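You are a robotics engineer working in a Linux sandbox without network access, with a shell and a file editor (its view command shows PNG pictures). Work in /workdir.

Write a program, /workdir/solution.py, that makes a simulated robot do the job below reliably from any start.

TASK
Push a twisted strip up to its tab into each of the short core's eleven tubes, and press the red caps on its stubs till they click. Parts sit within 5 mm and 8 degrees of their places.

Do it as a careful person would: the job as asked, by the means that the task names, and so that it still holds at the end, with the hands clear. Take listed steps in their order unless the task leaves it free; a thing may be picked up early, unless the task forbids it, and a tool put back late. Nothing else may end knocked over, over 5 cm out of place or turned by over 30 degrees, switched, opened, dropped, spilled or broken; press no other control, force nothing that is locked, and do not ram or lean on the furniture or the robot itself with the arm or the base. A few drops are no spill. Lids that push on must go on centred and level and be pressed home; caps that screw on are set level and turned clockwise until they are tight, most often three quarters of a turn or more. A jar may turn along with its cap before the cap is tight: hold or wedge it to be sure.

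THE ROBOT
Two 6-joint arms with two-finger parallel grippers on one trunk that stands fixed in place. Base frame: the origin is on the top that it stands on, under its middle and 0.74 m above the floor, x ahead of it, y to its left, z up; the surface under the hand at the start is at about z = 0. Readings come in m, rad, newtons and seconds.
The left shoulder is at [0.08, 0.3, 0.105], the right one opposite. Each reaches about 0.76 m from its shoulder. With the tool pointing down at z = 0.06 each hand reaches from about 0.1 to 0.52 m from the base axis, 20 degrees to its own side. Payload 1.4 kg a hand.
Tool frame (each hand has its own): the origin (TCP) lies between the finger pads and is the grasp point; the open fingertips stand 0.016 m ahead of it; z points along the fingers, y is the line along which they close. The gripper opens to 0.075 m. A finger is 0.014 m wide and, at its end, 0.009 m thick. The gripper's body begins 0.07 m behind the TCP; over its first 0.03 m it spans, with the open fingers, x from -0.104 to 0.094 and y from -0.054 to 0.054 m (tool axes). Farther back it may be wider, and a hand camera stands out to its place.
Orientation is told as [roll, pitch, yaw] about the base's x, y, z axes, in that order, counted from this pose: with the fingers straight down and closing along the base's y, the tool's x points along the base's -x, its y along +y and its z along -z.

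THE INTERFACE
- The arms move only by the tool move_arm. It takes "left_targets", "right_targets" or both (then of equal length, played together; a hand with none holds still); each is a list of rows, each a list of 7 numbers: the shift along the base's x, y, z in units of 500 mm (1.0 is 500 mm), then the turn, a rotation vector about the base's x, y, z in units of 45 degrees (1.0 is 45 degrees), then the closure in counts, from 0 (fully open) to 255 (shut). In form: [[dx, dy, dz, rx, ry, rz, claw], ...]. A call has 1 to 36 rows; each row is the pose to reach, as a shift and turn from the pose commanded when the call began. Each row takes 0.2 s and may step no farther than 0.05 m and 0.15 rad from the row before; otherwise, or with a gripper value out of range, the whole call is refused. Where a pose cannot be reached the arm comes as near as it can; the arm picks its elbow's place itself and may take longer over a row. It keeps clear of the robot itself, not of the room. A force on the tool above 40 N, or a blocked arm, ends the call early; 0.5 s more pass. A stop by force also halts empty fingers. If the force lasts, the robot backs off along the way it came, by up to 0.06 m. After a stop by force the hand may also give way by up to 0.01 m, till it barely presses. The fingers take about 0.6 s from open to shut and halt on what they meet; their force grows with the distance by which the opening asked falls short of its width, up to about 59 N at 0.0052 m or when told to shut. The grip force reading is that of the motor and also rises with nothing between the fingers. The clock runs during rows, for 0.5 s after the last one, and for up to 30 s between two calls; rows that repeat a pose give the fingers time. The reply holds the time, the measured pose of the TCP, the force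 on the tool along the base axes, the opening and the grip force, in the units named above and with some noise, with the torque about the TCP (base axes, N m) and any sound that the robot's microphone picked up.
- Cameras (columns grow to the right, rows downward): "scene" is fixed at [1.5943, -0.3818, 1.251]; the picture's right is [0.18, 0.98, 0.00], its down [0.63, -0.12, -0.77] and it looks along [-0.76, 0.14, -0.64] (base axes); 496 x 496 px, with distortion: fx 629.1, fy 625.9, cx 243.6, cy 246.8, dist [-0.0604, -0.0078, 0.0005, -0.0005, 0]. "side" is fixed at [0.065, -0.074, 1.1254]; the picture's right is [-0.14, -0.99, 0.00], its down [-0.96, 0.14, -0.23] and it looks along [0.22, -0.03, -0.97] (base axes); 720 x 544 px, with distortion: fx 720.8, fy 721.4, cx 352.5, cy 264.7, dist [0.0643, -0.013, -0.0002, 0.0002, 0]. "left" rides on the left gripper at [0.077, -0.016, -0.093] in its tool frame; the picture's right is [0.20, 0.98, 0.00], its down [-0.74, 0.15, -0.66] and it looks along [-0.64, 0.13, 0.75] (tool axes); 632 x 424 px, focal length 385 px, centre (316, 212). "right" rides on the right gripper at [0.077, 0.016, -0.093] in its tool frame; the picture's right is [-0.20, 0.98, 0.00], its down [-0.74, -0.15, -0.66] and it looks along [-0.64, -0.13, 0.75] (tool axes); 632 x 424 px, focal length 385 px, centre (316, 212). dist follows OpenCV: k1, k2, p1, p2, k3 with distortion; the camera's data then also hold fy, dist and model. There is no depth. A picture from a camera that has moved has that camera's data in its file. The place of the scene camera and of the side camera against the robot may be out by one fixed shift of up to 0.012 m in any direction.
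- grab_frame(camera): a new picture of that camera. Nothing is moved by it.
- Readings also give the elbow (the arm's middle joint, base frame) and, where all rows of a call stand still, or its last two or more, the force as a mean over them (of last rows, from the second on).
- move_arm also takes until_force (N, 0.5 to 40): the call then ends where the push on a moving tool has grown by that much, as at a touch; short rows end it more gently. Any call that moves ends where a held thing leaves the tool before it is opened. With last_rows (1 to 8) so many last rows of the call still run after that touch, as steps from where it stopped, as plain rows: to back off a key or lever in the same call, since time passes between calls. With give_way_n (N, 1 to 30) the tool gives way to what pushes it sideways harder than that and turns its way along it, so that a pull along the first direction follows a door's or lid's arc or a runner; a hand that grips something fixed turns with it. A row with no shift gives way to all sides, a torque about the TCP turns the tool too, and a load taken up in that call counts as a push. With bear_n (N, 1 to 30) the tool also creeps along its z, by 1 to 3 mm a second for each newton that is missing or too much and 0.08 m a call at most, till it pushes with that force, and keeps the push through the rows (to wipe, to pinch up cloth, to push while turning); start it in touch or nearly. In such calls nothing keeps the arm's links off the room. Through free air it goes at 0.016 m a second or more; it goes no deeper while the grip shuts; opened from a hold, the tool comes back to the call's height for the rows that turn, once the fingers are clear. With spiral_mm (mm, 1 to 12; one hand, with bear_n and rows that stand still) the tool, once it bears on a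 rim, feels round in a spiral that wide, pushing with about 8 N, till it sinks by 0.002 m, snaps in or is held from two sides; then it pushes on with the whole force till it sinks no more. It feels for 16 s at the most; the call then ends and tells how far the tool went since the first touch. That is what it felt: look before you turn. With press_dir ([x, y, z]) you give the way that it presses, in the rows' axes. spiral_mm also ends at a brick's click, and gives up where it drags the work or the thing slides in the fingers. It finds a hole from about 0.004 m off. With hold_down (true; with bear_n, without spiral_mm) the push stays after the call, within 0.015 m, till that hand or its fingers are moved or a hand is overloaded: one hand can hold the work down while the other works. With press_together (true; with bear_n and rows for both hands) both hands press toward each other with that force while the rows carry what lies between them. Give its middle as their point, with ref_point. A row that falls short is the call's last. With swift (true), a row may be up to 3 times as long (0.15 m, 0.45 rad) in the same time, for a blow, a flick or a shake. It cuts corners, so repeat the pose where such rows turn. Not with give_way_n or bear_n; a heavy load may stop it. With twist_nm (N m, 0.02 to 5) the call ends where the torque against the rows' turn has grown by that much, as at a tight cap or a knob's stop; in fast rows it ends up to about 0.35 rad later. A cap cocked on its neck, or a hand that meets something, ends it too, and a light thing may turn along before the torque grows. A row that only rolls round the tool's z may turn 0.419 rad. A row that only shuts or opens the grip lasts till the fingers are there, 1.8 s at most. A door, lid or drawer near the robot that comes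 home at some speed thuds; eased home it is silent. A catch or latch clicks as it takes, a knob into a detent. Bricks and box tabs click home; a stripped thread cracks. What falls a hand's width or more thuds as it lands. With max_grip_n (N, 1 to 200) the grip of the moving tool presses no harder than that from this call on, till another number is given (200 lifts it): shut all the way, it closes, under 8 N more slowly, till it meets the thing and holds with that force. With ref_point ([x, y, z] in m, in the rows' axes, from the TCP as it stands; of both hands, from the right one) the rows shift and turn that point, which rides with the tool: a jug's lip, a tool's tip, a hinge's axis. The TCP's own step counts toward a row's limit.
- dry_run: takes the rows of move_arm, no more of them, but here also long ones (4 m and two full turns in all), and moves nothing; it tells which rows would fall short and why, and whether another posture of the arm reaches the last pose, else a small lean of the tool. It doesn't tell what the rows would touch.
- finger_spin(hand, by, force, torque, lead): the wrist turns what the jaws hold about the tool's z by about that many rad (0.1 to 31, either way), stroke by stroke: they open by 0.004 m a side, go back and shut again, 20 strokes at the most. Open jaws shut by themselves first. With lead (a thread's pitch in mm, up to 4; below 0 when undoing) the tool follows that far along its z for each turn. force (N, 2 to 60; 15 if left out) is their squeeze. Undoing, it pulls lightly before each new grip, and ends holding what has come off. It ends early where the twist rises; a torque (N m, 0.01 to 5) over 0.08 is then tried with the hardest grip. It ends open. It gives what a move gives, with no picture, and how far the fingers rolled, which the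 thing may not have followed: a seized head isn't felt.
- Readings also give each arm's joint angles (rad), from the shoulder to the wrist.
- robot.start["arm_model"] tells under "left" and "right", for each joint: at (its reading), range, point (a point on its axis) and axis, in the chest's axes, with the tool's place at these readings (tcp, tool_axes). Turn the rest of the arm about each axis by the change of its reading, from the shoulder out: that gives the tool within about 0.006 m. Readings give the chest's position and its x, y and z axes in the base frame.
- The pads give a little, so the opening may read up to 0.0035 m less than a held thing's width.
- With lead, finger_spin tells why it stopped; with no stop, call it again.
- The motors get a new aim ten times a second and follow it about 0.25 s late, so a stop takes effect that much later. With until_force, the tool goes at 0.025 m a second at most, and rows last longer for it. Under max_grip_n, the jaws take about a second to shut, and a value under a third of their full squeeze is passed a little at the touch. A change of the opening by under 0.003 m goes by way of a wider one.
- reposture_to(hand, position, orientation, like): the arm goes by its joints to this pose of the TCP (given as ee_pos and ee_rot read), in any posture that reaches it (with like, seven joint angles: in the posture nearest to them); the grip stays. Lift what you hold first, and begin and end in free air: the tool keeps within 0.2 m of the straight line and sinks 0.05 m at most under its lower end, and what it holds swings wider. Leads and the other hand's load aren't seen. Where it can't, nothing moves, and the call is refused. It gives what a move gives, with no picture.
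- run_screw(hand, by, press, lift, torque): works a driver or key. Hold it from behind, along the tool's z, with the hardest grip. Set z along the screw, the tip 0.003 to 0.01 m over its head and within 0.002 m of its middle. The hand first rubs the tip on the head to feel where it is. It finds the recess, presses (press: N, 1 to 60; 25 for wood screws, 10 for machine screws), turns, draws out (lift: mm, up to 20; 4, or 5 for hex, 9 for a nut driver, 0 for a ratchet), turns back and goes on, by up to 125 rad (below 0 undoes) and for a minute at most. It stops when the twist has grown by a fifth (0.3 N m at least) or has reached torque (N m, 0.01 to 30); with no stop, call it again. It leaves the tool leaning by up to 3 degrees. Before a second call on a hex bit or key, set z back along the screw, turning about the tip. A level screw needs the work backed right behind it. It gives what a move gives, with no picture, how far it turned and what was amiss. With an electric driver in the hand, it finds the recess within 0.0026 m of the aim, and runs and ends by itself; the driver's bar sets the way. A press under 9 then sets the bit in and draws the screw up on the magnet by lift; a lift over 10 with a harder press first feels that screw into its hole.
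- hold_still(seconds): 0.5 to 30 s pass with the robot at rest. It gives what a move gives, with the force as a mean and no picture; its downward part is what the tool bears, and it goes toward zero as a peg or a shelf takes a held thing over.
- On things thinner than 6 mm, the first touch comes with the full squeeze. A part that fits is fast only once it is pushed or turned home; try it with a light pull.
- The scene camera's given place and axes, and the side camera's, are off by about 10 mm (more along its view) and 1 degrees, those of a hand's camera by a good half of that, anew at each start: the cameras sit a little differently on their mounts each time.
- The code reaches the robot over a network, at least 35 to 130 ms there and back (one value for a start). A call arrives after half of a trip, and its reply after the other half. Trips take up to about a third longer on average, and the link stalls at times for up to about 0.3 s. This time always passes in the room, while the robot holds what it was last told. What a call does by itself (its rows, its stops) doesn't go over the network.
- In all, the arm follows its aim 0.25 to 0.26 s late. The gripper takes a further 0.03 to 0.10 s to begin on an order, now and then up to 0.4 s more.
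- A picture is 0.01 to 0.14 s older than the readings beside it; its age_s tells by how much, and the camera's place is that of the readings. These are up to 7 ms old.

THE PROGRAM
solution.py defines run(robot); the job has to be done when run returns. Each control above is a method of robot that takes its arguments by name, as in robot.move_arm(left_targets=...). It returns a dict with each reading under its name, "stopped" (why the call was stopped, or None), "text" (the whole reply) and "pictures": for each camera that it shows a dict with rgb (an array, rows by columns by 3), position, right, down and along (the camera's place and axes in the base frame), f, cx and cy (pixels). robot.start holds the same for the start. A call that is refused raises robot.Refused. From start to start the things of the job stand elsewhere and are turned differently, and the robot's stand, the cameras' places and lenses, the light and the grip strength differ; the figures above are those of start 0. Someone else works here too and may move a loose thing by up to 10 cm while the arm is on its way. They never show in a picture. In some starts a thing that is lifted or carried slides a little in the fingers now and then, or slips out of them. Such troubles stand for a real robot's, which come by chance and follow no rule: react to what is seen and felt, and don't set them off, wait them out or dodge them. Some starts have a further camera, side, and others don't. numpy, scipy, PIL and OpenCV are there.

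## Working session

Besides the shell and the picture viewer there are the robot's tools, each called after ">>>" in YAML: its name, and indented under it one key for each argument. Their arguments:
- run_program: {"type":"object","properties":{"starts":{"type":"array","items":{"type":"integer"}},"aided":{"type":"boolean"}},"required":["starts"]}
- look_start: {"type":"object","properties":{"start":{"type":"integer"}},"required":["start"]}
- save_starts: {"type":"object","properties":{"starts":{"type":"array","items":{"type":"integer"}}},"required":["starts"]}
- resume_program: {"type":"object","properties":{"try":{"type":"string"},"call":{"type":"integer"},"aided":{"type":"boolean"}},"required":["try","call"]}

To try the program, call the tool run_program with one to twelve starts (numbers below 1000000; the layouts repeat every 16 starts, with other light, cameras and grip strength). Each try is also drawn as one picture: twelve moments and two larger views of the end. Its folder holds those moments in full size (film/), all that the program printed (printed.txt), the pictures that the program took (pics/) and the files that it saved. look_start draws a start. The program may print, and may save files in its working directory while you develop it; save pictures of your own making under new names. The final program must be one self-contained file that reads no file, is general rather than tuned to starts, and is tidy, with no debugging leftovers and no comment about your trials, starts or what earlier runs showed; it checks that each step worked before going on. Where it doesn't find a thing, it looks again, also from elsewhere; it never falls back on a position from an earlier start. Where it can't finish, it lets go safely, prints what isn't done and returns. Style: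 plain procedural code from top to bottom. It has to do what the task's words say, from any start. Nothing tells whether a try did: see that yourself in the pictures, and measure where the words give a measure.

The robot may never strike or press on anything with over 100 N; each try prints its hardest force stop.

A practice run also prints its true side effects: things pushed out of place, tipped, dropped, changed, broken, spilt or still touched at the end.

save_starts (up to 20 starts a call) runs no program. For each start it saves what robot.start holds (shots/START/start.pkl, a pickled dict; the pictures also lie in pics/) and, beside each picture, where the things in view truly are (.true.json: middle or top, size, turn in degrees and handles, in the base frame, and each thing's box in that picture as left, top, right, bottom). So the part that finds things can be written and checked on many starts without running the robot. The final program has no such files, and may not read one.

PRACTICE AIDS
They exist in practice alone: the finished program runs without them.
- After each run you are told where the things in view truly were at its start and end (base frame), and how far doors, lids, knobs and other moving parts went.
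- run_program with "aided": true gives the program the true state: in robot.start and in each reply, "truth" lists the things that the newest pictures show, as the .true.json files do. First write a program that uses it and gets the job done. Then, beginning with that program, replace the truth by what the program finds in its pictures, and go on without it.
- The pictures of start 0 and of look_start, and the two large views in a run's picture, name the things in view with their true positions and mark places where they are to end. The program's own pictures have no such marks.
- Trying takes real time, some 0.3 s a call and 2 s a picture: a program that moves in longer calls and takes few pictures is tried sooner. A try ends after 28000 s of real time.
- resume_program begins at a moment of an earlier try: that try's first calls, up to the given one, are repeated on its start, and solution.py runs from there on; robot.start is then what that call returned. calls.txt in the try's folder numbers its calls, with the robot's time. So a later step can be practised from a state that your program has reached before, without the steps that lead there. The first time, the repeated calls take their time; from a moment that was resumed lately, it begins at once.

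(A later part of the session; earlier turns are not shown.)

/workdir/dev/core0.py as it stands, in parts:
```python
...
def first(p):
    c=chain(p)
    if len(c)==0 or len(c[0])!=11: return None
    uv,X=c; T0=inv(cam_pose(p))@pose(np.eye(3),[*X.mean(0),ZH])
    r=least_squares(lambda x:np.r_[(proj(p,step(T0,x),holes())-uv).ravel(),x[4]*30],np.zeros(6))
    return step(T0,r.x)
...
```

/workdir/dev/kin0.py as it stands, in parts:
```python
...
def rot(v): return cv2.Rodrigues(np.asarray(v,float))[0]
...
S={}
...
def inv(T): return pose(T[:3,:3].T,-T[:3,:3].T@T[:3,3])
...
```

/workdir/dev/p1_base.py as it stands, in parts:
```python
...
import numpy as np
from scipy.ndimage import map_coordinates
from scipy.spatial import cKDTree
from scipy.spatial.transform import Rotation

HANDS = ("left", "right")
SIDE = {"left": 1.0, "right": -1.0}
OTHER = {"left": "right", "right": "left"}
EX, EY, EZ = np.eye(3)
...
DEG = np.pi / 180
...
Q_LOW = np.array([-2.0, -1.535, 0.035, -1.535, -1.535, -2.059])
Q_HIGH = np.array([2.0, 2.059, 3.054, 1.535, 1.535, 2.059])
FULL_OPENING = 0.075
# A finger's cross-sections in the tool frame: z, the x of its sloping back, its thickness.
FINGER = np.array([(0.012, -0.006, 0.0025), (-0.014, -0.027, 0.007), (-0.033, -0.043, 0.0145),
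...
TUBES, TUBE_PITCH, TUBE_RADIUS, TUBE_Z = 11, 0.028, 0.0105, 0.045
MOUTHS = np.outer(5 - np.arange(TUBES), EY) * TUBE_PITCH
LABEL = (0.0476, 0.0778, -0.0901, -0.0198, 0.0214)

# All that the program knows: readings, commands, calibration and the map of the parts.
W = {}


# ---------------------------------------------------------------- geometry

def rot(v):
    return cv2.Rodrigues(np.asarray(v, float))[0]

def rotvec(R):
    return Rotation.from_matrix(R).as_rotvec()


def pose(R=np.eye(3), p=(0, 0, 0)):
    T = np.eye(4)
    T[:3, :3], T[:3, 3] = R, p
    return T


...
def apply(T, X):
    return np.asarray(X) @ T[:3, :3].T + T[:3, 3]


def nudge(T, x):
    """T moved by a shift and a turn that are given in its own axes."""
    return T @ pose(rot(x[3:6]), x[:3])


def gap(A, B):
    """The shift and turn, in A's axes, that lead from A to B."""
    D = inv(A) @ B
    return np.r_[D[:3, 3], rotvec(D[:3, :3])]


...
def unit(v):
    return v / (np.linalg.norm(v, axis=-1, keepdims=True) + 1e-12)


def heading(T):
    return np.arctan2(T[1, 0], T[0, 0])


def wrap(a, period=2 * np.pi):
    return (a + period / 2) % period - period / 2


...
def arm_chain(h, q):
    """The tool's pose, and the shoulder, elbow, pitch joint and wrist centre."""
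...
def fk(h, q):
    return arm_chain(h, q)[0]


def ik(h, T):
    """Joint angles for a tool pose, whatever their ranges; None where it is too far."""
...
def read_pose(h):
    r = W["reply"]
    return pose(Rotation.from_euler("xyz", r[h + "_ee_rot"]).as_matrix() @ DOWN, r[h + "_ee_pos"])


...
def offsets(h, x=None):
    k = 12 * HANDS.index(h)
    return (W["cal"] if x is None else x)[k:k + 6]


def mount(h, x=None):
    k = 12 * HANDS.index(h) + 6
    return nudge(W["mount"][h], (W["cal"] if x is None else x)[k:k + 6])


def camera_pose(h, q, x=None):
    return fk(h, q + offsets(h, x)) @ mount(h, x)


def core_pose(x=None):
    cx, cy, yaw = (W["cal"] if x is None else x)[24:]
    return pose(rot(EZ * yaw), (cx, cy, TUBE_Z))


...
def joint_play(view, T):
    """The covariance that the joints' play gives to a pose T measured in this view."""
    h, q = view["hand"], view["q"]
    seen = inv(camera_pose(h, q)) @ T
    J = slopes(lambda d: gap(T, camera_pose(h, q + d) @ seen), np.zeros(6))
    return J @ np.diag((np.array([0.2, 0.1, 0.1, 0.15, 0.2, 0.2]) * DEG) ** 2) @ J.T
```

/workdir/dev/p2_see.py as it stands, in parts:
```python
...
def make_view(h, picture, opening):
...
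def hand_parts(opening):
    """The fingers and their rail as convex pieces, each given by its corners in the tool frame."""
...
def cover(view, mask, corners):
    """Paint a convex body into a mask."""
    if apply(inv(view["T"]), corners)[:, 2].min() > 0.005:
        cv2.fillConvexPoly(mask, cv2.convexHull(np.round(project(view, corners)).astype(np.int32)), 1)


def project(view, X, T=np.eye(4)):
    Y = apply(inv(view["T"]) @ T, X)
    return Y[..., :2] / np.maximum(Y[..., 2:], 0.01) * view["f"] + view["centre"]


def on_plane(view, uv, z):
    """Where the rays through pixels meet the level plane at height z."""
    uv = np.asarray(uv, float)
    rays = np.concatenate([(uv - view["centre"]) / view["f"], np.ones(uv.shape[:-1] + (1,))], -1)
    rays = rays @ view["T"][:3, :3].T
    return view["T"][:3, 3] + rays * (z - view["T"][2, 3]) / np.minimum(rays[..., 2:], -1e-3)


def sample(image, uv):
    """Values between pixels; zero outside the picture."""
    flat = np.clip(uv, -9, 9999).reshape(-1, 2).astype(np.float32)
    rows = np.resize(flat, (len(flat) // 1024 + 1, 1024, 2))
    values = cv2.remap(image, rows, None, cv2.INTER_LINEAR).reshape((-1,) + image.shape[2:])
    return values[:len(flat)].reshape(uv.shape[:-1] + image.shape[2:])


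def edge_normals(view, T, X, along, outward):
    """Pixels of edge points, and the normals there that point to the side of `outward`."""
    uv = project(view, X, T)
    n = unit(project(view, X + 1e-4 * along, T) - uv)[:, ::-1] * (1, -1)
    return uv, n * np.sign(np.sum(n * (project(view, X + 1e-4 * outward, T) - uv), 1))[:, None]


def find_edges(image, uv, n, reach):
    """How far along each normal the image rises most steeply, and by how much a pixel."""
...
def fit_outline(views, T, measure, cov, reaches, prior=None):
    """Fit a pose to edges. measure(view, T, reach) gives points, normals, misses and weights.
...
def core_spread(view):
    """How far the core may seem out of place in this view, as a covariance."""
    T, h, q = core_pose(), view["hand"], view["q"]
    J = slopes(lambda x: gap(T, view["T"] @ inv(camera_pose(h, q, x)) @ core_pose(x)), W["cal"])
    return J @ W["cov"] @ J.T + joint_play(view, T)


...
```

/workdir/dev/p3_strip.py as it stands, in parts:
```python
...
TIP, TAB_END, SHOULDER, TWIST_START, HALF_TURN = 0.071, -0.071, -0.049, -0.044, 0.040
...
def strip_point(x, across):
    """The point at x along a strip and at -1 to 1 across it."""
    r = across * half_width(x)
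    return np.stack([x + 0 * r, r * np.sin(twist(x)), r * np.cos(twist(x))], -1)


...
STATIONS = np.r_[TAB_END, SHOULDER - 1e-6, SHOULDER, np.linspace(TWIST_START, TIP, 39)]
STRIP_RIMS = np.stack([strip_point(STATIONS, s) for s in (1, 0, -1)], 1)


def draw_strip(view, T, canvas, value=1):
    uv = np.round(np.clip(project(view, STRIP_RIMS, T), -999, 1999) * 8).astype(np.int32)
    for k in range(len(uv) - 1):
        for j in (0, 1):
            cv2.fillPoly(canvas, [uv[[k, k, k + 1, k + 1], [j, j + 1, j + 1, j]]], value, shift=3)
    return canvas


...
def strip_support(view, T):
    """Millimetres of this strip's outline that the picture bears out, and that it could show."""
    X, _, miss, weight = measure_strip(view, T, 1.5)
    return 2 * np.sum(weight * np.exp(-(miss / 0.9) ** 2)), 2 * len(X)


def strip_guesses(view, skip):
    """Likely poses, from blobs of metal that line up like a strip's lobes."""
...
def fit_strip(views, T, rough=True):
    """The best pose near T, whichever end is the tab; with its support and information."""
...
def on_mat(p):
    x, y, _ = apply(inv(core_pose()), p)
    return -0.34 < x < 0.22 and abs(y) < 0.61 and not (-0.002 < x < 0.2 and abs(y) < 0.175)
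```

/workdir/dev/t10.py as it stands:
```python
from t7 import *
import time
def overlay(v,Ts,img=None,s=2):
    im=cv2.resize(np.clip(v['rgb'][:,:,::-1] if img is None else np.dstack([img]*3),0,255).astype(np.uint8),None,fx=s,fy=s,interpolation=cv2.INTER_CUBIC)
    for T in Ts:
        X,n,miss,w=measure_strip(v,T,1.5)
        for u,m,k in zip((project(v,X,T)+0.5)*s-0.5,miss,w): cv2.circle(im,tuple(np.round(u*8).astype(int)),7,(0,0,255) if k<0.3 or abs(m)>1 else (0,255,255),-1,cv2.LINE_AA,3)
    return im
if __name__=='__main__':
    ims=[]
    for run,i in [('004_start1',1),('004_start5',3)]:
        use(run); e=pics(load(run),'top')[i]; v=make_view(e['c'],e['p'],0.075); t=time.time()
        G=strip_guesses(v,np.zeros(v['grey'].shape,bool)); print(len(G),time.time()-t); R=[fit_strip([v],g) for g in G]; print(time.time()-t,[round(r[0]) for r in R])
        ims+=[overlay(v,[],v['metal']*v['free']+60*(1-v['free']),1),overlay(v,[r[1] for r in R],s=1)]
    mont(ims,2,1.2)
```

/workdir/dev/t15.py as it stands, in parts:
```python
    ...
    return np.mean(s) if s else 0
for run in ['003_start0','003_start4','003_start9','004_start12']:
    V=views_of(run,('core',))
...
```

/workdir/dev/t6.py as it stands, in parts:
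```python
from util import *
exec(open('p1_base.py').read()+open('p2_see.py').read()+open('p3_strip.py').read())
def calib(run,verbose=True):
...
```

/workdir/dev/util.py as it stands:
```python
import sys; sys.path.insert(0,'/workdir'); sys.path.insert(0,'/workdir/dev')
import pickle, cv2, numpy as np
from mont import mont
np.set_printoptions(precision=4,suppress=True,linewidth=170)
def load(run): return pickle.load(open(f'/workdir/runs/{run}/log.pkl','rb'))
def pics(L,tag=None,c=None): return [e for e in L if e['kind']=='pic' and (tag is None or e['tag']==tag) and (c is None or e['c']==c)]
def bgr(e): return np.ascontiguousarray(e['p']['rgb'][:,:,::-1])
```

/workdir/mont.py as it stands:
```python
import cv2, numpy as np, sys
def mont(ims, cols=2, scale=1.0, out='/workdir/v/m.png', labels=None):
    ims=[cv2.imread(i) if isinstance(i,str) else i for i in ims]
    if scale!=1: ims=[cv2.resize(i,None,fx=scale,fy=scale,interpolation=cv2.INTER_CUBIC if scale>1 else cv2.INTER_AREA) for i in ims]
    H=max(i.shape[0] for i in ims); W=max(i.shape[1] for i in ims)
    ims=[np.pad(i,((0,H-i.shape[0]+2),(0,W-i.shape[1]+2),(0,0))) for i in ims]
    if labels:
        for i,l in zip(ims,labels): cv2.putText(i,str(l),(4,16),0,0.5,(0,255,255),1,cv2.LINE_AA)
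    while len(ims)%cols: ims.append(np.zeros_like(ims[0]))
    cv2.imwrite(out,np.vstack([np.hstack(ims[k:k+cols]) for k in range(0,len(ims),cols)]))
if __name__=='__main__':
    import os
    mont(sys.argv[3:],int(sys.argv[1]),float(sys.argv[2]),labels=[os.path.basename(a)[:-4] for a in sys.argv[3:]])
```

```bash
cd /workdir/dev; cat > p4_map.py <<'E'


# ---------------------------------------------------------------- caps
# A cap's frame lies in its middle, with z up.

CAP_RADIUS, CAP_HEIGHT = 0.012, 0.019
RING = np.c_[np.cos(np.arange(36) * 10 * DEG), np.sin(np.arange(36) * 10 * DEG), np.zeros(36)]
CAP_RIMS = np.vstack([CAP_RADIUS * RING + s * EZ * CAP_HEIGHT / 2 for s in (1, -1)])


def measure_cap(view, T, reach):
    eye = apply(inv(T), view["T"][:3, 3])
    facing = RING @ eye - CAP_RADIUS
    rims = np.r_[(facing > 0) != (eye[2] > CAP_HEIGHT / 2), (facing > 0) != (eye[2] < -CAP_HEIGHT / 2)]
    turn = np.arccos(min(CAP_RADIUS / np.hypot(*eye[:2]), 1))
    flanks = np.repeat([rot(EZ * s * turn) @ unit(eye * (1, 1, 0)) for s in (1, -1)], 6, 0)
    heights = np.tile(np.linspace(-0.4, 0.4, 6), 2) * CAP_HEIGHT
    X = np.vstack([CAP_RIMS[rims], CAP_RADIUS * flanks + np.outer(heights, EZ)])
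    along = np.vstack([np.cross(EZ, CAP_RIMS[rims]) / CAP_RADIUS, 0 * flanks + EZ])
    uv, n = edge_normals(view, T, X, along, unit(X))
    use = sample(view["free"], uv) > 0.99
    miss, strength = find_edges(-view["red"], uv[use], n[use], reach)
    return X[use], n[use], miss, np.clip(8 * strength - 0.2, 0, 1)


def fit_cap(view, T, shift=0.005, rise=0.005, tilt=1.0):
    cov = np.diag(np.array([shift, shift, rise, tilt * DEG, tilt * DEG, 0.01 * DEG]) ** 2)
    T, _, agree = fit_outline([view], T, measure_cap, cov, (8, 6, 4, 3, 2, 2))
    return T, agree


def red_spots(view, z):
    """Where red patches of a cap's size would be, were their middles at height z."""
    _, _, stats, middles = cv2.connectedComponentsWithStats((view["red"] > 0.3).astype(np.uint8))
    spots = on_plane(view, middles[1:], z)
    area = stats[1:, 4] * (apply(inv(view["T"]), spots)[:, 2] / view["f"]) ** 2
    return spots[(area > 0.00015) & (area < 0.0012)]


# ---------------------------------------------------------------- the map of loose parts

SPINE = np.outer(np.linspace(TAB_END, TIP, 15), EX)


def in_sight(view, X):
    """The share of these points that a view shows."""
    ahead = apply(inv(view["T"]), X)[:, 2] > 0.03
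    return np.mean((sample(view["free"], project(view, X)) > 0.99) & ahead)


def overlap(A, B):
    """The share of strip A that lies along strip B."""
    X = apply(inv(B) @ A, SPINE)
    return np.mean((np.hypot(X[:, 1], X[:, 2]) < 0.008) & (abs(X[:, 0]) < TIP + 0.005))


def same_strip(view, A, B):
    flat = [pose(T[:3, :3], on_plane(view, project(view, T[:3, 3]), 0.01)) for T in (A, B)]
    return max(overlap(A, B), overlap(*flat)) > 0.3 and abs(A[:3, 0] @ B[:3, 0]) > 0.95


def strip_sighting(view, guess, rough):
    """A strip near the guess as this view shows it, or None."""
    support, T, _ = fit_strip([view], guess, rough)
    possible = strip_support(view, T)[1]
    heights = apply(T, SPINE)[:, 2]
    if support < max(110, 0.5 * possible) or not -0.005 < heights.min() < 0.05 or not on_mat(T[:3, 3]):
        return None
    whole = in_sight(view, apply(T, SPINE * 1.06)) == 1
    return {"T": T, "support": support, "whole": whole and support > 0.62 * possible, "fails": 0}


def map_strips(view):
    found, skip = [], np.zeros(view["grey"].shape, np.uint8)

    def consider(guess, rough):
        seen = strip_sighting(view, guess, rough)
        twins = [s for s in found if seen and same_strip(view, seen["T"], s["T"])]
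        if seen and all(seen["support"] > s["support"] for s in twins):
            found[:] = [s for s in found if not any(s is t for t in twins)] + [seen]
            if seen["whole"]:
                draw_strip(view, seen["T"], skip)

    for known in W["strips"]:
        if in_sight(view, apply(known["T"], SPINE)) > 0.6:
            consider(known["T"], True)
    for guess in strip_guesses(view, cv2.dilate(skip, np.ones((5, 5))) > 0):
        if not any(s["whole"] and same_strip(view, guess, s["T"]) for s in found):
            consider(guess, True)
    kept = []
    for known in W["strips"]:
        twins = [s for s in found if same_strip(view, known["T"], s["T"])]
        if twins and (twins[0]["whole"] or not known["whole"] and twins[0]["support"] > known["support"]):
            known.update(twins[0], fails=known["fails"])
        if twins or in_sight(view, apply(known["T"], SPINE)) < 0.9:
            kept.append(known)
        found = [s for s in found if not any(s is t for t in twins)]
    W["strips"] = kept + found


def map_caps(view):
    found = []
    for spot in red_spots(view, CAP_HEIGHT / 2):
        if on_mat(spot):
            T, agree = fit_cap(view, pose(p=spot))
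            whole = agree > 0.6 and in_sight(view, apply(T, CAP_RIMS)) == 1
            found.append({"T": T if whole else pose(p=spot), "whole": whole, "fails": 0})
    kept = []
    for known in W["caps"]:
        twins = [c for c in found if np.linalg.norm((c["T"] - known["T"])[:2, 3]) < 0.02]
        if twins and (twins[0]["whole"] or not known["whole"]):
            known.update(twins[0], fails=known["fails"])
        if twins or in_sight(view, apply(known["T"], CAP_RIMS)) < 0.9:
            kept.append(known)
        found = [c for c in found if not any(c is t for t in twins)]
    W["caps"] = kept + found
E
cat > t16.py <<'E'
from t10 import *
exec(open('p4_map.py').read())
def truth(s):
    import json,glob
    return json.load(open(sorted(glob.glob(f'../shots/{s}/pics/*scene*.true.json'))[0]))['things']
def roll_of(T): 
    side=unit(np.cross(EZ,T[:3,0])); return wrap(np.arctan2(T[:3,2]@side,T[2,2]),np.pi)/DEG
def report(s):
    tr=truth(s); used=set()
    for r in W['strips']:
        T=r['T']; S=[t for t in tr if t['name'][0]=='t']; d=[np.linalg.norm(T[:3,3]-t['centre']) for t in S]; k=int(np.argmin(d)); t=S[k]; used.add(k)
        print('  ',(T[:3,3]*1000).round(),'err',((T[:3,3]-t['centre'])*1000).round(1),'yaw',round(wrap(heading(T)-t['yaw']*DEG)/DEG,1),'roll',round(roll_of(T)),t['tilt'],'sup',round(r['support']),r['whole'])
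    print('   missed',[t['centre'] for k,t in enumerate(S) if k not in used])
    for r in W['caps']:
        T=r['T']; S=[t for t in tr if t['name'][0]=='r']; print('   cap',min((((T[:3,3]-t['centre'])*1000).round(1).tolist() for t in S),key=np.linalg.norm),r['whole'])
if __name__=='__main__':
  for run in ['004_start1','004_start5','004_start12']:
    use(run); W['strips']=[]; W['caps']=[]; t=time.time(); P=pics(load(run),'top')
    for e in P:
        v=make_view(e['c'],e['p'],0.075); map_strips(v); map_caps(v)
    print(run,len(P),time.time()-t,core_pose()[:3,3]); report(int(run.split('start')[1]))
E
python t16.py
```

```text
004_start1 5 22.921722888946533 [ 0.3618 -0.1024  0.045 ]
   [320. 167.  24.] err [-3.5  5.3 -5.1] yaw 0.4 roll 55 124 sup 264 True
   [ 348. -104.    3.] err [ 3.2  2.7 -5.8] yaw 0.6 roll -47 132 sup 260 False
   [222. -64.  14.] err [2.3 1.8 4.4] yaw 1.6 roll -2 2 sup 229 True
   [236.  47.  13.] err [-2.2  2.1  4.3] yaw 0.4 roll -48 132 sup 272 True
   [273. 281.  19.] err [-3.2  8.7 -4.5] yaw 1.7 roll -65 99 sup 221 True
   [326. 372.   4.] err [-6.4  9.5 -5.1] yaw -0.4 roll -46 132 sup 254 False
   [ 366. -354.   21.] err [ 7.5  2.6 -8.5] yaw 0.6 roll -1 0 sup 253 False
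   [ 214. -212.    6.] err [ 3.3 -1.7 -4.1] yaw 0.4 roll -10 2 sup 194 False
   [ 367. -388.   22.] err [ 8.1  1.8 -8.2] yaw 0.8 roll -2 0 sup 282 True
   [ 374. -519.    6.] err [10.6 -0.6 -4.7] yaw 1.8 roll 89 90 sup 163 False
   missed [[0.205, -0.342, 0.01]]
   cap [0.4, 2.3, -5.0] True
   cap [-4.8, 8.0, -5.0] True
004_start5 6 26.487804174423218 [0.3206 0.0966 0.045 ]
   [173.  35.  14.] err [11.4  1.4  4.6] yaw 1.0 roll -73 105 sup 225 True
   [304.  56.  12.] err [11.6  1.6  2.5] yaw 0.6 roll -47 132 sup 231 True
   [318. 416.  29.] err [ 8.6  4.6 -0.6] yaw 0.3 roll 1 0 sup 205 False
   [317. 484.  23.] err [ 7.7  6.8 -6.8] yaw -1.8 roll -10 0 sup 176 False
   [236. 550.   6.] err [ 8.2  6.  -2.8] yaw -0.3 roll -45 132 sup 192 False
   [192. 246.   7.] err [ 9.7  3.7 -1.6] yaw -0.4 roll -72 105 sup 202 False
   [159. -98.  11.] err [-14.4  -7.3   0.8] yaw -179.8 roll 14 2 sup 202 False
   [ 324. -255.   27.] err [14.9  0.9 -3.4] yaw 1.6 roll 7 0 sup 228 False
   [ 213. -132.   12.] err [11.8  3.6 -6.7] yaw 1.7 roll -79 90 sup 205 True
   [ 323. -346.   10.] err [15.5  0.7 -0.2] yaw 0.8 roll -2 2 sup 239 True
   missed [[0.186, 0.412, 0.009]]
   cap [9.0, 2.9, -4.7] True
   cap [8.4, 12.7, -0.5] False
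004_start12 6 33.31071066856384 [0.3652 0.0443 0.045 ]
   [283. -47.  10.] err [ 3.9 -0.7  0.6] yaw -0.4 roll -47 132 sup 256 True
   [353. 359.  20.] err [ 6.9 -1.2  1.5] yaw 0.5 roll 9 2 sup 228 True
   [244. 184.  17.] err [ 5.4 -1.  -1.6] yaw -0.3 roll 34 34 sup 245 True
   [265. 458.  13.] err [ 8.7 -2.3  3.2] yaw -1.3 roll 31 33 sup 238 True
   [463. 411.   7.] err [ 8.   0.9 -1.8] yaw 0.2 roll -69 91 sup 183 False
   [217. 323.   2.] err [ 5.4 -4.1 -7.3] yaw 1.0 roll -89 90 sup 132 False
   [ 364. -243.   28.] err [ 4.9 -2.6 -1.9] yaw 1.5 roll 9 0 sup 175 False
   [ 363. -277.   23.] err [ 4.3 -3.7 -6.9] yaw -0.3 roll 1 0 sup 159 False
   [ 209. -314.   13.] err [ 2.  -3.6  3.6] yaw 0.5 roll 49 48 sup 193 False
   [ 370. -413.    7.] err [ 1.7 -2.7 -1.9] yaw -0.0 roll -44 132 sup 258 True
   [ 363. -209.   24.] err [ 4.2 -2.5 -6.1] yaw -0.0 roll 0 0 sup 219 False
   missed []
   cap [5.0, 6.5, -0.5] False
   cap [5.4, 0.6, -0.5] False
```

```bash
cd /workdir/dev; cat > t17.py <<'E'
from t16 import *
OBS={}
for run in ['004_start0','004_start1','004_start5','004_start12','003_start0']:
    s=int(run.split('start')[1]); use(run)
    if run=='004_start0': use('003_start0')
    obs=OBS.setdefault(s,dict(obs=[],mount=W['mount'],cal=W['cal'].copy()))['obs']
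    for e in pics(load(run)):
        if e['tag']=='core':
            v=make_view(e['c'],e['p'],0.075)
            T,info,agree=fit_outline([v],core_pose(),measure_core,4*core_spread(v),(5,4,3,2,1.5,1.5))
            noise=np.linalg.inv(info+np.eye(6))+np.diag([0.0002]*3+[0.002]*3)**2
            if agree>0.4 and np.trace(noise[:3,:3])<0.003**2: obs.append(('core',v['hand'],v['q'],inv(v['T'])@T,np.linalg.cholesky(np.linalg.inv(noise+joint_play(v,T))).T))
        if e['tag']=='top':
            v=make_view(e['c'],e['p'],0.075); W['strips']=[]; W['caps']=[]; map_strips(v); map_caps(v)
            for r in W['strips']+W['caps']:
                t=min(truth(s),key=lambda t:np.linalg.norm(r['T'][:3,3]-t['centre']))
                if np.linalg.norm(r['T'][:3,3]-t['centre'])<0.022 and (r['whole'] or r.get('support',0)>200): obs.append((t['name'][0],v['hand'],v['q'],(inv(v['T'])@r['T'])[:3,3],np.array(t['centre'])))
pickle.dump(OBS,open('obs.pkl','wb'))
E
python t17.py; cat > t18.py <<'E'
from t16 import *
OBS=pickle.load(open('obs.pkl','rb'))
arm=np.r_[np.array([0.7,1.2,1.0,1.5,1.6,1.6])*DEG,0.004,0.004,0.008,[0.5*DEG]*3]
def lever(h,q):
    T,J=arm_chain(h,q); u=np.array([np.cos(q[0]),np.sin(q[0]),0]); o=J@u; hand=apply(T,[-0.03,0,-0.09])
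    m=[(o[0]+o[1])/2,(o[1]+o[2])/2,o[3],hand@u]; w=np.array([1.0,1.0,0.6,0.8])
    t1=w@(np.array(m)-o[0]); t2=w[1:]@(np.array(m[1:])-o[1]); t3=w[2:]@(np.array(m[2:])-o[2])
    ax=rot(EZ*q[0])@rot(EY*(q[1]+q[2]+q[3]))@EX; t4=np.cross(hand-J[3],[0,0,-0.8])@ax; t5=np.cross(hand-J[3],[0,0,-0.8])@T[:3,2]
    return np.array([0,t1,t2,t3,t4,t5])
for S in OBS.values(): S['lev']=[lever(o[1],o[2]) for o in S['obs']]
def res(S,x,g,show=False):
    W['mount']=S['mount']; out=[x[:24]/np.r_[arm,arm]]; E=[]
    for o,l in zip(S['obs'],S['lev']):
        Cm=camera_pose(o[1],o[2]+g[:6]*l,x)
        if o[0]=='core': out.append(o[4]@gap(core_pose(x),Cm@o[3]))
        else:
            e=apply(Cm,o[3]*(1+g[6 if o[0]=='t' else 7]))-o[4]; out.append(e/(0.001,0.001,0.0015)); E.append(e*1000)
    if show: print('   ',np.array(E).std(0).round(1),np.array(E).mean(0).round(1),'core',x[24:].round(4),'rms',np.sqrt(np.mean(np.concatenate(out)**2)).round(2),(np.r_[x[:6],x[12:18]]/DEG).round(1))
    return np.concatenate(out)
K=list(OBS)
for mask in ([0]*8,[0,1,1,1,1,1,0,0],[0,1,1,1,1,1,1,1]):
    mask=np.array(mask)
    f=lambda p:np.concatenate([res(OBS[k],p[27*i:27*i+27],p[-8:]*mask) for i,k in enumerate(K)]+[p[-8:]])
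    sp=np.zeros((len(f(np.zeros(27*len(K)+8))),27*len(K)+8)); a=0
    for i,k in enumerate(K): n=len(res(OBS[k],OBS[k]['cal'],np.zeros(8))); sp[a:a+n,27*i:27*i+27]=1; a+=n
    sp[:,-8:]=1
    from scipy.optimize._numdiff import approx_derivative
    p=np.r_[np.concatenate([OBS[k]['cal'] for k in K]),np.zeros(8)]
    for it in range(5):
        r=f(p); J=approx_derivative(f,p,sparsity=sp,abs_step=1e-6).toarray(); w=1/(1+(r/2.5)**2); p=p-np.linalg.solve(J.T@(J*w[:,None]),J.T@(w*r))
    print(mask,'cost',np.log1p((f(p)/2.5)**2).sum().round(1),p[-8:].round(4),np.sqrt(np.diag(np.linalg.inv(J.T@J)))[-8:].round(4))
    for i,k in enumerate(K): res(OBS[k],p[27*i:27*i+27],p[-8:]*mask,True)
E
python t18.py
```

```text
[0 0 0 0 0 0 0 0] cost 131.7 [0. 0. 0. 0. 0. 0. 0. 0.] [1. 1. 1. 1. 1. 1. 1. 1.]
    [1.8 2.6 2.5] [-0.1 -1.1 -2.5] core [ 0.3617 -0.1078 -0.0068] rms 0.97 [-0.1  0.3  0.4 -1.6  1.6 -1.4 -0.1  0.6 -0.9  0.9  1.6  1.7]
    [2.5 5.1 4.5] [ 1.1 -1.2 -0.9] core [ 0.3601 -0.1056  0.0066] rms 2.21 [ 1.1  1.3 -0.7  1.3  0.6  0.1  0.5  0.   0.2 -1.3  0.2 -3. ]
    [2.2 2.6 4.8] [4.6 0.8 0.3] core [ 0.3151  0.0949 -0.0044] rms 2.08 [-0.9 -0.   0.1 -1.8 -1.8 -0.8  1.   0.7 -0.5 -2.3 -0.2 -1.5]
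    [1.6 3.  3.2] [ 2.4 -0.6 -2.3] core [ 0.3609  0.0451 -0.0046] rms 1.56 [-0.3  0.1  0.2 -1.5  0.8  4.   0.2  1.  -0.9 -0.1 -0.1 -1.3]
[0 1 1 1 1 1 0 0] cost 124.9 [0.     0.0114 0.0001 0.0127 0.045  0.5085 0.     0.    ] [1.     0.002  0.008  0.0123 0.0183 0.152  1.     1.    ]
    [1.8 2.5 2.5] [-0.4 -1.2 -2.6] core [ 0.3609 -0.1079 -0.0073] rms 0.97 [-0.3 -0.3  0.4 -1.5  1.5 -1.5 -0.   0.2 -0.9  0.9  1.7  1.8]
    [2.4 5.2 4.2] [ 0.9 -1.3 -0.9] core [ 0.3594 -0.1055  0.0068] rms 2.19 [ 1.   0.7 -0.6  1.4  0.4 -0.   0.6 -0.2  0.1 -1.1  0.3 -2.9]
    [2.2 2.6 4.6] [4.2 0.8 0. ] core [ 0.3143  0.095  -0.0037] rms 2.0 [-1.1 -0.2  0.1 -1.7 -1.9 -1.   1.2  0.2 -0.6 -2.2 -0.  -1.4]
    [1.5 3.  2.9] [ 2.1 -0.4 -2.2] core [ 0.3603  0.045  -0.0048] rms 1.46 [-0.5 -0.2  0.1 -1.4  0.7  3.9  0.3  0.4 -0.8 -0.1  0.  -1.2]
[0 1 1 1 1 1 1 1] cost 108.9 [ 0.      0.0119  0.0005  0.0142  0.05    0.4751 -0.0078 -0.0165] [1.     0.002  0.008  0.0123 0.0183 0.1521 0.0009 0.0013]
    [1.5 2.2 1.5] [-0.5 -1.6  0.2] core [ 0.361  -0.1077 -0.0071] rms 0.82 [-0.3 -0.6  0.7 -1.6  1.5 -1.5  0.1  0.2 -0.9  0.9  1.7  1.8]
    [2.7 5.1 4.3] [ 0.3 -1.4  0.5] core [ 0.3601 -0.1047  0.0066] rms 2.19 [ 1.   0.2 -0.1  1.2  0.3  0.1  0.7 -0.4  0.1 -1.   0.4 -2.8]
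    [1.9 2.4 4.3] [4.4 0.6 1.5] core [ 0.3151  0.0954 -0.0025] rms 1.96 [-1.  -0.4  0.2 -1.7 -2.  -0.9  1.3 -0.1 -0.4 -2.2  0.1 -1.4]
    [1.1 2.8 2.9] [ 1.6 -0.5 -0.9] core [ 0.3613  0.0446 -0.0044] rms 1.28 [-0.5 -0.3  0.1 -1.3  0.6  3.8  0.2  0.1 -0.6 -0.2  0.1 -1.3]
```

```bash
cd /workdir/dev; cat >> t18.py <<'E'
for i,k in enumerate(K):
    S=OBS[k]; x=p[27*i:27*i+27]; g=p[-8:]; W['mount']=S['mount']; last=None; print('start',k)
    for o,l in zip(S['obs'],S['lev']):
        if o[0]=='core': continue
        Cm=camera_pose(o[1],o[2]+g[:6]*l,x); e=apply(Cm,o[3]*(1+g[6 if o[0]=='t' else 7]))-o[4]
        if last is None or abs(last-o[2]).max()>0: print('\n ',o[1],(o[2]/DEG).round(),end=' '); last=o[2]
        print(o[0],(o[4][:2]*100).round().astype(int).tolist(),(e*1000).round().astype(int).tolist(),end=' ')
    print()
E
python t18.py | tail -32
```

```text
    [2.7 5.1 4.3] [ 0.3 -1.4  0.5] core [ 0.3601 -0.1047  0.0066] rms 2.19 [ 1.   0.2 -0.1  1.2  0.3  0.1  0.7 -0.4  0.1 -1.   0.4 -2.8]
    [1.9 2.4 4.3] [4.4 0.6 1.5] core [ 0.3151  0.0954 -0.0025] rms 1.96 [-1.  -0.4  0.2 -1.7 -2.  -0.9  1.3 -0.1 -0.4 -2.2  0.1 -1.4]
    [1.1 2.8 2.9] [ 1.6 -0.5 -0.9] core [ 0.3613  0.0446 -0.0044] rms 1.28 [-0.5 -0.3  0.1 -1.3  0.6  3.8  0.2  0.1 -0.6 -0.2  0.1 -1.3]
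start 0

  left [ -32.    5.   92.   68.   32. -104.] t [31, -4] [1, 0, 1] r [17, -6] [1, 0, -1] 
  left [ 10. -11. 106.  84.  35. -78.] t [32, 34] [1, -5, 1] t [43, 10] [-1, -5, -1] t [26, 25] [2, -5, 0] 
  right [ 32.   4.  93.  67. -31. 104.] t [31, -4] [0, 1, 4] t [43, 10] [0, 0, 0] t [16, 1] [-1, 0, 3] r [17, -6] [-1, 0, -1] 
  right [-11. -12. 107.  83. -35.  78.] r [17, -6] [-1, 1, -1] 
  right [-58. -13. 108.  82. -36.  82.] t [36, -39] [-5, -3, -1] t [36, -42] [-1, -3, -1] r [17, -22] [0, -1, 0] 
start 1

  left [ -32.    4.   92.   68.   32. -104.] t [32, 16] [1, -2, -4] t [22, -7] [1, -2, 9] t [24, 4] [0, -3, 5] 
  left [ 10. -11. 106.  84.  35. -78.] t [33, 36] [-2, 3, -2] t [28, 27] [-1, 3, -1] t [32, 16] [-2, 0, -2] r [45, 17] [-5, 2, 3] 
  right [ 32.   4.  92.  68. -32. 104.] t [24, 4] [-1, -1, 6] t [34, -11] [1, -1, -2] 
  right [-10. -11. 106.  84. -36.  78.] t [34, -11] [3, -19, 0] t [22, -7] [-1, -2, 5] r [23, -12] [0, -1, 1] 
  right [-58. -13. 109.  82. -36.  81.] t [36, -36] [5, 1, -6] t [36, -39] [5, 1, -5] 
start 5

  left [ -31.    4.   92.   69.   32. -101.] t [16, 3] [4, 1, 7] t [29, 5] [2, 0, 3] r [29, 18] [3, 1, 0] 
  left [ 59. -12. 108.  83.  37. -77.] t [31, 41] [5, -2, -2] t [18, 24] [5, -1, 1] 
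  right [ 31.   4.  93.  68. -32. 103.] t [16, 3] [6, -2, 12] t [29, 5] [3, -2, 1] r [17, 6] [3, -1, -1] 
  right [-11. -12. 107.  84. -36.  77.] t [20, -14] [4, 3, -5] t [31, -26] [5, 2, 0] 
  right [-58. -14. 110.  82. -37.  81.] t [31, -35] [9, 6, 1] 
start 12

  left [ -32.    4.   92.   68.   32. -104.] t [28, -5] [1, 3, 1] r [28, 12] [2, 2, 1] 
  left [ 11. -12. 107.  84.  36. -77.] t [35, 36] [3, 3, -8] t [24, 18] [2, 0, 0] 
  left [ 58. -14. 109.  83.  37. -81.] t [26, 46] [1, -3, 0] t [35, 36] [3, -5, 1] t [46, 41] [3, -5, -3] 
  right [ 32.   4.  92.  68. -32. 104.] t [28, -5] [1, 0, 1] 
  right [-11. -12. 106.  84. -35.  78.] t [36, -21] [1, -1, -3] 
  right [-58. -13. 109.  82. -37.  80.] t [37, -41] [0, 1, 0] 
```

```bash
cd /workdir/dev; cat > p5_move.py <<'E'


# ---------------------------------------------------------------- clearance

def hand_balls(h, opening):
    """Balls (x, y, z, radius with margin) in the tool frame that fill the fingers and the hand."""
    balls = []
    for t in (0, 0.08, 0.17, 0.28, 0.4, 0.55, 0.75, 1):
        back, thick, z = -0.006 - 0.091 * t, 0.003 + 0.026 * t, FINGER_TIP - (FINGER_TIP + 0.058) * t
        for x in np.linspace(back, 0.008, 3 + int(5 * t)):
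            balls += [(x, side * (opening / 2 + y), z, 0.008 * t) for side in (1, -1) for y in (0, thick)]
    balls += [(x, y, -0.083, 0.022) for x in np.linspace(-0.088, 0, 5) for y in np.linspace(-0.04, 0.04, 4)]
    balls += [(-0.044, 0, -0.12, 0.04), (0.01, 0, -0.12, 0.028), (0.05, 0, -0.12, 0.028),
              (0.09, -0.018 * SIDE[h], -0.115, 0.034)]
    return np.array(balls)


def arm_balls(h, q, opening):
    """The same for the whole arm, with what it holds, in the room."""
    T, (shoulder, elbow, wrist, centre) = arm_chain(h, q)
    hand = hand_balls(h, opening)
    held = W["held"][h]
    if held is not None:
        hand = np.vstack([hand, np.c_[apply(held["grip"], held["shape"]), np.zeros(len(held["shape"]))]])
    outward = -rot(EZ * q[0]) @ rot(EY * q[1:4].sum()) @ EX
    links = [(*p, 0.045) for p in np.r_[np.linspace(shoulder, elbow, 6)[2:], np.linspace(elbow, wrist, 6)]]
    links += [(*centre, 0.06), (*(centre + 0.055 * outward), 0.05), (*(wrist + 0.03 * outward), 0.06)]
    return np.vstack([np.c_[apply(T, hand[:, :3]), hand[:, 3]], links])


def fixed_distance(X):
    """From the table, the core, the racks, the leaflet, the wall and the robot's column."""
    Y = apply(inv(core_pose()), X) + EZ * TUBE_Z
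    d = abs(Y[:, None] - FIXTURES.mean(2)) - np.ptp(FIXTURES, axis=2) / 2
    fixtures = np.linalg.norm(np.maximum(d, 0), axis=2) + np.minimum(d.max(2), 0)
    leaflet = np.maximum.reduce([(0.165 - Y[:, 0]) * 0.82 + Y[:, 2] * 0.57, abs(Y[:, 1]) - 0.25, Y[:, 2] - 0.28])
    column = np.hypot(X[:, 0], X[:, 1]) - 0.055
    feet = np.maximum(np.hypot(X[:, 0] - 0.05, abs(X[:, 1]) - 0.3) - 0.06, X[:, 2] - 0.13)
    return np.minimum.reduce([X[:, 2], fixtures.min(1), leaflet, WALL - Y[:, 1], column, feet])


def obstacles(h, ignore=()):
    """What arm h must keep clear of beside the fixtures: loose parts, fitted ones, the other arm."""
    points = [np.array([[9.0, 9.0, 9.0]])]
    for parts, shape in ((W["strips"], STRIP_SHAPE), (W["caps"], CAP_SHAPE), (W["fitted"], STRIP_SHAPE)):
        points += [apply(part["T"], shape) for part in parts if not any(part is p for p in ignore)]
    other = arm_balls(OTHER[h], joints(OTHER[h]), opening_of(OTHER[h]))
    return cKDTree(np.vstack(points)), other[(other[:, 3] > 0.004) | (np.arange(len(other)) % 4 == 0)]


def clearances(h, q, opening, around):
    """The arm's least distances from fixtures, from parts and from the other arm."""
    balls, (parts, other) = arm_balls(h, q, opening), around
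    X, r = balls[:, :3], balls[:, 3]
    arms = cdist(X, other[:, :3]) - r[:, None] - other[:, 3]
    return np.array([np.min(fixed_distance(X) - r), np.min(parts.query(X)[0] - r), arms.min()])


def in_range(q, margin=0.03):
    return q is not None and np.all(q > Q_LOW + margin) and np.all(q < Q_HIGH - margin) and q[2] > 0.55


def is_free(h, q, around, margins=(0.015, 0.015, 0.02)):
    return in_range(q) and np.all(clearances(h, q, opening_of(h), around) > margins)


# ---------------------------------------------------------------- moving

def call(control, **arguments):
    W["reply"] = getattr(W["robot"], control)(**arguments)
    return W["reply"]


def joints(h):
    return ik(h, read_pose(h)) + offsets(h)


def tool_pose(h):
    return fk(h, joints(h))


def opening_of(h):
    return W["reply"][h + "_opening"]


def play(h, path, opening=None, contact=False, **options):
    """Run the arm through joint angles. Returns why it ended early, or None.

    Rows count from the measured pose, so that repeating a goal corrects the arm's lag;
    after a move in contact they count from the pose that was commanded.
    """
    if opening is not None:
        W["claw"][h] = float(np.clip(255 * (1 - opening / FULL_OPENING), 0, 255))
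    start = read_pose(h) if W["aim"][h] is None else W["aim"][h]
    aims = [fk(h, q - offsets(h)) for q in path]
    rows = [[*(2 * (A - start)[:3, 3]), *(rotvec(A[:3, :3] @ start[:3, :3].T) / (45 * DEG)), W["claw"][h]]
            for A in aims]
    reply = call("move_arm", **{h + "_targets": rows}, **options)
    trouble = reply["stopped"] or ("out of reach" if "out of reach" in reply["text"] else None)
    W["aim"][h] = aims[-1] if contact and not trouble else None
    return trouble


def commanded(h):
    return joints(h) if W["aim"][h] is None else ik(h, W["aim"][h]) + offsets(h)


def line(h, A, B, step):
    """Joint angles along the straight way between two tool poses."""
    d = gap(A, B)
    n = int(max(np.linalg.norm(d[:3]) / step, np.linalg.norm(d[3:]) / (4 * step))) + 1
    return [ik(h, nudge(A, d * k / n)) for k in range(1, n + 1)]


def move(h, T, step=0.025, rest=0, **options):
    """Move the tool straight to a pose."""
    path = line(h, fk(h, commanded(h)), T, step)
    if any(q is None for q in path) or len(path) > 30:
        return "out of reach"
    return play(h, path + path[-1:] * rest, **options)


def settle(h, T, within=0.0008):
    """Take out the arm's lag; a turn counts by what it does a strip's length away."""
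    for _ in range(3):
        d = gap(tool_pose(h), T)
        if max(np.linalg.norm(d[:3]), 0.1 * np.linalg.norm(d[3:])) < within:
            break
        move(h, T)


def grip(h, opening, **options):
    return play(h, [commanded(h)] * 3, opening, **options)


def sweep(h, a, b):
    """Joint angles from a to b, in steps that fit a row."""
    n = int(max(abs(b - a).max() / 0.11, 1))
    while True:
        path = np.linspace(a, b, n + 1)
        poses = [fk(h, q) for q in path]
        steps = np.array([gap(A, B) for A, B in zip(poses, poses[1:])])
        if np.linalg.norm(steps[:, :3], axis=1).max() < 0.042 and np.linalg.norm(steps[:, 3:], axis=1).max() < 0.135:
            return list(path[1:])
        n += 1 + n // 6


def route(h, goal):
    """A free way to the goal, by one more posture if need be; None if none is found."""
    around, start = obstacles(h), commanded(h)
    ends = np.minimum(*(clearances(h, q, opening_of(h), around) for q in (start, goal)))
    margins = np.minimum(ends - 0.002, (0.02, 0.02, 0.025))
    vias = [(start + goal) / 2, rest_joints(h)]
    vias += list((start + goal) / 2 + (0, -0.2, -0.1, 0, 0, 0)
                 + W["random"].normal(size=(150, 6)) * (0.3, 0.25, 0.3, 0.3, 0.3, 0.3))
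    for via in sorted(vias, key=lambda q: np.linalg.norm(q - start) + np.linalg.norm(q - goal)):
        if in_range(via) and np.all(clearances(h, via, opening_of(h), around) > margins):
            path = sweep(h, start, via) + sweep(h, via, goal)
            if all(np.all(clearances(h, q, opening_of(h), around) > margins) for q in path):
                return path
    return None


def rest_joints(h):
    return np.array([0.0, -0.45, 1.55, 1.4, 0.0, 0.0])


def travel(h, goal, opening=None, make_way=True):
    """Go to a posture through free air; the other arm makes way if it must. True on arrival."""
    if make_way and clearances(h, goal, FULL_OPENING, obstacles(h))[2] < 0.02:
        park(OTHER[h])
    path = route(h, goal)
    if path is None and make_way and park(OTHER[h]):
        path = route(h, goal)
    if path is None:
        return False
    path.append(goal)
    return not any(play(h, path[k:k + 36], opening) for k in range(0, len(path), 36))


def park(h):
    return abs(joints(h) - rest_joints(h)).max() > 0.05 and travel(h, rest_joints(h), make_way=False)


# ---------------------------------------------------------------- looking

def look(h):
    """Take a picture with this hand's camera; what either arm hides is masked."""
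    picture = W["robot"].grab_frame(camera=h)["pictures"][h]
    view = make_view(h, picture, opening_of(h))
    hidden = np.zeros(view["grey"].shape, np.uint8)
    for part in hand_parts(opening_of(OTHER[h])):
        cover(view, hidden, apply(tool_pose(OTHER[h]), part))
    for *p, r in arm_balls(OTHER[h], joints(OTHER[h]), 0):
        depth = apply(inv(view["T"]), p)[2]
        if r > 0.025 and depth > r:
            centre = np.round(project(view, p)).astype(int).tolist()
            cv2.circle(hidden, centre, int(0.9 * r * view["f"] / depth), 1, -1)
    view["free"] *= 1 - cv2.dilate(hidden, np.ones((5, 5)))
    return view


def blank_view(h):
    """A view in the tool's frame with the fingers' mask, to judge what a pose would show."""
    view = {"T": mount(h), "f": 385.0, "centre": np.array([316.0, 212.0])}
    hidden = np.ones((424, 632), np.uint8)
    hidden[1:-1, 1:-1] = 0
    for part in hand_parts(FULL_OPENING):
        cover(view, hidden, part)
    view["free"] = 1 - cv2.dilate(hidden, np.ones((31, 31))).astype(np.float32)
    return view


def shown(view, T, X, blockers):
    """Which points the camera would see with the tool at T, past some balls."""
    Y = apply(inv(T), X)
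    seen = (sample(view["free"], project(view, Y)) > 0.99) & (apply(inv(view["T"]), Y)[:, 2] > 0.05)
    eye = apply(T, view["T"][:3, 3])
    rays, centres = X - eye, blockers[:, :3] - eye
    t = np.clip(rays @ centres.T / np.sum(rays ** 2, 1)[:, None], 0, 1)
    return seen & np.all(np.linalg.norm(t[..., None] * rays[:, None] - centres, axis=2) > blockers[:, 3] + 0.003, 1)


def viewpoints(h, X, weights, eyes, penalties=0.0, alone=False):
    """Free postures that show points X from one of the given eyes, the best first.

    With `alone`, the other arm is not reckoned with, as it can make way.
    """
    view, around, rng, now = blank_view(h), obstacles(h), W["random"], joints(h)
    middle = np.average(X, 0, weights)
    options = []
    for eye, penalty in zip(eyes, np.broadcast_to(penalties, len(eyes))):
        ahead = unit(middle - eye)
        right = unit(np.cross(ahead, (0.01, 0.002, 1)))
        aimed = np.c_[right, np.cross(ahead, right), ahead]
        for turn in np.arange(12) * 30 * DEG + rng.uniform(0, 30 * DEG):
            off_centre = rot((rng.uniform(-0.4, 0), rng.uniform(-0.2, 0.2), 0))
            T = pose(aimed @ rot(EZ * turn) @ off_centre, eye) @ inv(view["T"])
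            q = ik(h, T) if T[2, 3] > 0.04 else None
            if in_range(q, 0.06):
                share = np.average(shown(view, T, X, around[1][:0 if alone else None]), 0, weights)
                options.append((penalty - share + 0.015 * np.linalg.norm(q - now), q))
    for _, q in sorted(options, key=lambda o: o[0])[:150]:
        if is_free(h, q, around, (0.02, 0.02, -9 if alone else 0.025)):
            yield q


def eyes_round(point, distances, bearings, elevations, count=60):
    """Random places round a point, within ranges of distance, bearing and elevation (degrees)."""
    d, b, e = (W["random"].uniform(*span, count) for span in (distances, bearings, elevations))
    return point + d[:, None] * np.c_[np.cos(e * DEG) * np.cos(b * DEG), np.cos(e * DEG) * np.sin(b * DEG),
                                      np.sin(e * DEG)]


def look_at(h, X, eyes, weights=None, penalties=0.0, alone=True):
    """Bring an empty hand to the best viewpoint that it can get to and take a picture, or None."""
    for q in itertools.islice(viewpoints(h, X, weights, eyes, penalties, alone), 3):
        if travel(h, q, FULL_OPENING, make_way=alone):
            return look(h)
    return None
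E
python - <<'E'
import re
s=open('p1_base.py').read()
s=s.replace("from scipy.ndimage import map_coordinates\nfrom scipy.spatial import cKDTree\n","from scipy.spatial import cKDTree\nfrom scipy.spatial.distance import cdist\n")
s=s.replace("FULL_OPENING = 0.075\n","FULL_OPENING, FINGER_TIP = 0.075, 0.013\n")
s=s.replace("""LABEL = (0.0476, 0.0778, -0.0901, -0.0198, 0.0214)
""","""LABEL = (0.0476, 0.0778, -0.0901, -0.0198, 0.0214)
STUBS, STUB_TOP, COLLAR_TOP = ((0.0565, 0.135), (0.0565, -0.135)), 0.0855, 0.071
# Boxes in its frame, with z from the table: body, brackets, clamp, stubs; the racks' plates and combs.
FIXTURES = np.array([[(0, 0.12), (-0.166, 0.166), (0, 0.067)], [(0, 0.115), (-0.192, 0.192), (0, 0.03)],
                     [(0.085, 0.16), (-0.016, 0.016), (0, 0.11)]]
                    + [[(x - 0.01, x + 0.01), (y - 0.01, y + 0.01), (0, STUB_TOP)] for x, y in STUBS]
                    + [[x, y, (0, z)] for y in ((0.198, 0.403), (-0.37, -0.198))
                       for x, z in (((-0.103, 0.067), 0.008), ((-0.074, -0.048), 0.025), ((0.011, 0.055), 0.029))])
WALL = 0.6
""")
open('p1_base.py','w').write(s)
s=open('p3_strip.py').read()
s=s.replace("""STRIP_RIMS = np.stack([strip_point(STATIONS, s) for s in (1, 0, -1)], 1)
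""","""STRIP_RIMS = np.stack([strip_point(STATIONS, s) for s in (1, 0, -1)], 1)
STRIP_SHAPE = np.vstack([strip_point(np.linspace(TAB_END, TIP, 27), s) for s in (1, 0, -1)])
""")
open('p3_strip.py','w').write(s)
s=open('p4_map.py').read()
s=s.replace("""for s in (1, -1)])


def measure_cap""","""for s in (1, -1)])
CAP_SHAPE = np.vstack([CAP_RIMS[::3], CAP_RADIUS * RING[::3], CAP_RIMS[:36:6] * (0.5, 0.5, 1)])


def measure_cap""")
open('p4_map.py','w').write(s)
E
python - <<'E'
import os; os.chdir('/workdir/dev')
from util import *
exec(''.join(open(f).read() for f in ['p1_base.py','p2_see.py','p3_strip.py','p4_map.py','p5_move.py']))
T,J=arm_chain('left',rest_joints('left')); print(T,J)
for s in range(16):
    st=pickle.load(open(f'../shots/{s}/start.pkl','rb')); print(s,st['left_ee_pos'],st['right_ee_pos'],list(st['pictures']))
E
```

```text
[[-0.8011  0.      0.5985  0.2644]
 [ 0.      1.      0.      0.3   ]
 [-0.5985  0.     -0.8011  0.2885]
 [ 0.      0.      0.      1.    ]] [[ 0.08    0.3     0.105 ]
 [-0.0348  0.3     0.3427]
 [ 0.1563  0.3     0.5073]
 [ 0.2006  0.3     0.448 ]]
0 [0.3972, 0.2979, 0.1317] [0.3983, -0.298, 0.1309] ['scene', 'right', 'left', 'side']
1 [0.3989, 0.2978, 0.1208] [0.3978, -0.2984, 0.1309] ['scene', 'right', 'left', 'side']
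2 [0.3979, 0.2975, 0.1322] [0.3982, -0.2978, 0.1309] ['scene', 'right', 'left', 'side']
3 [0.398, 0.2979, 0.1316] [0.3978, -0.2981, 0.131] ['scene', 'right', 'left', 'side']
4 [0.3988, 0.2976, 0.1312] [0.3984, -0.2984, 0.1308] ['scene', 'right', 'left', 'side']
5 [0.3975, 0.298, 0.1331] [0.3971, -0.2978, 0.1319] ['scene', 'right', 'left', 'side']
6 [0.3993, 0.2977, 0.1088] [0.4001, -0.298, 0.13] ['scene', 'right', 'left', 'side']
7 [0.3987, 0.2979, 0.1312] [0.3982, -0.2978, 0.1308] ['scene', 'right', 'left', 'side']
8 [0.3983, 0.2981, 0.1329] [0.3984, -0.2976, 0.1309] ['scene', 'right', 'left', 'side']
9 [0.3987, 0.298, 0.1315] [0.3985, -0.2979, 0.1307] ['scene', 'right', 'left', 'side']
10 [0.3989, 0.2982, 0.131] [0.3999, -0.2979, 0.1305] ['scene', 'right', 'left', 'side']
11 [0.3985, 0.2978, 0.1314] [0.3976, -0.2976, 0.1308] ['scene', 'right', 'left', 'side']
12 [0.3978, 0.2978, 0.1313] [0.398, -0.2976, 0.1308] ['scene', 'right', 'left', 'side']
13 [0.3982, 0.2978, 0.1298] [0.3975, -0.2985, 0.1307] ['scene', 'right', 'left', 'side']
14 [0.3981, 0.2974, 0.1359] [0.3987, -0.2978, 0.1309] ['scene', 'right', 'left', 'side']
15 [0.3994, 0.2981, 0.1155] [0.3984, -0.2984, 0.1307] ['scene', 'right', 'left', 'side']
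```

```bash
cd /workdir/runs/005_start0; head -5 calls.txt | cut -c1-200; grep -n grab calls.txt | head -3 | cut -c1-200; ls . pics film | head -50; df -h /workdir | tail -1; cat pics/*right.json | head -c 600
```

```text
1 2.1 s move_arm
2 3.2 s hold_still
3 4.3 s hold_still
4 5.2 s move_arm
5 6.0 s move_arm
37:37 51.4 s grab_frame
42:42 57.8 s grab_frame
47:47 63.2 s grab_frame
.:
calls.txt
film
film.png
log.pkl
pics
printed.txt
solution.py

film:
00_0s.png
01_5s.png
02_11s.png
03_17s.png
04_23s.png
05_32s.png
06_43s.png
07_51s.png
08_58s.png
09_63s.png
10_69s.png
11_69s.png

pics:
000_left.json
000_left.png
000_right.json
000_right.png
000_scene.json
000_scene.png
000_side.json
000_side.png
045_right.json
045_right.png
051_right.json
051_right.png
057_right.json
057_right.png
061_right.json
061_right.png
/dev/vda        252G  1.8G   80G   3% /
{"position": [0.3209, -0.2824, 0.2243], "right": [0.2027, 0.9792, 0.0032], "down": [0.7379, -0.1549, 0.657], "along": [0.6438, -0.1308, -0.7539], "f": 385.0, "cx": 316.0, "cy": 212.0, "age_s": 0.047}{"position": [0.2801, -0.1329, 0.1724], "right": [0.2049, 0.9788, -0.006], "down": [0.7701, -0.1575, 0.6181], "along": [0.604, -0.1313, -0.786], "f": 385.0, "cx": 316.0, "cy": 212.0, "age_s": 0.023}{"position": [0.2541, -0.1345, 0.1583], "right": [0.1976, 0.9802, -0.0145], "down": [0.7696, -0.1459, 0.6216], "along": [0.6072, -0.1339, -0.7832], "f": 385.0, "cx": 316.0, "cy": 212.0, "age_s": 0.044}{"
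```

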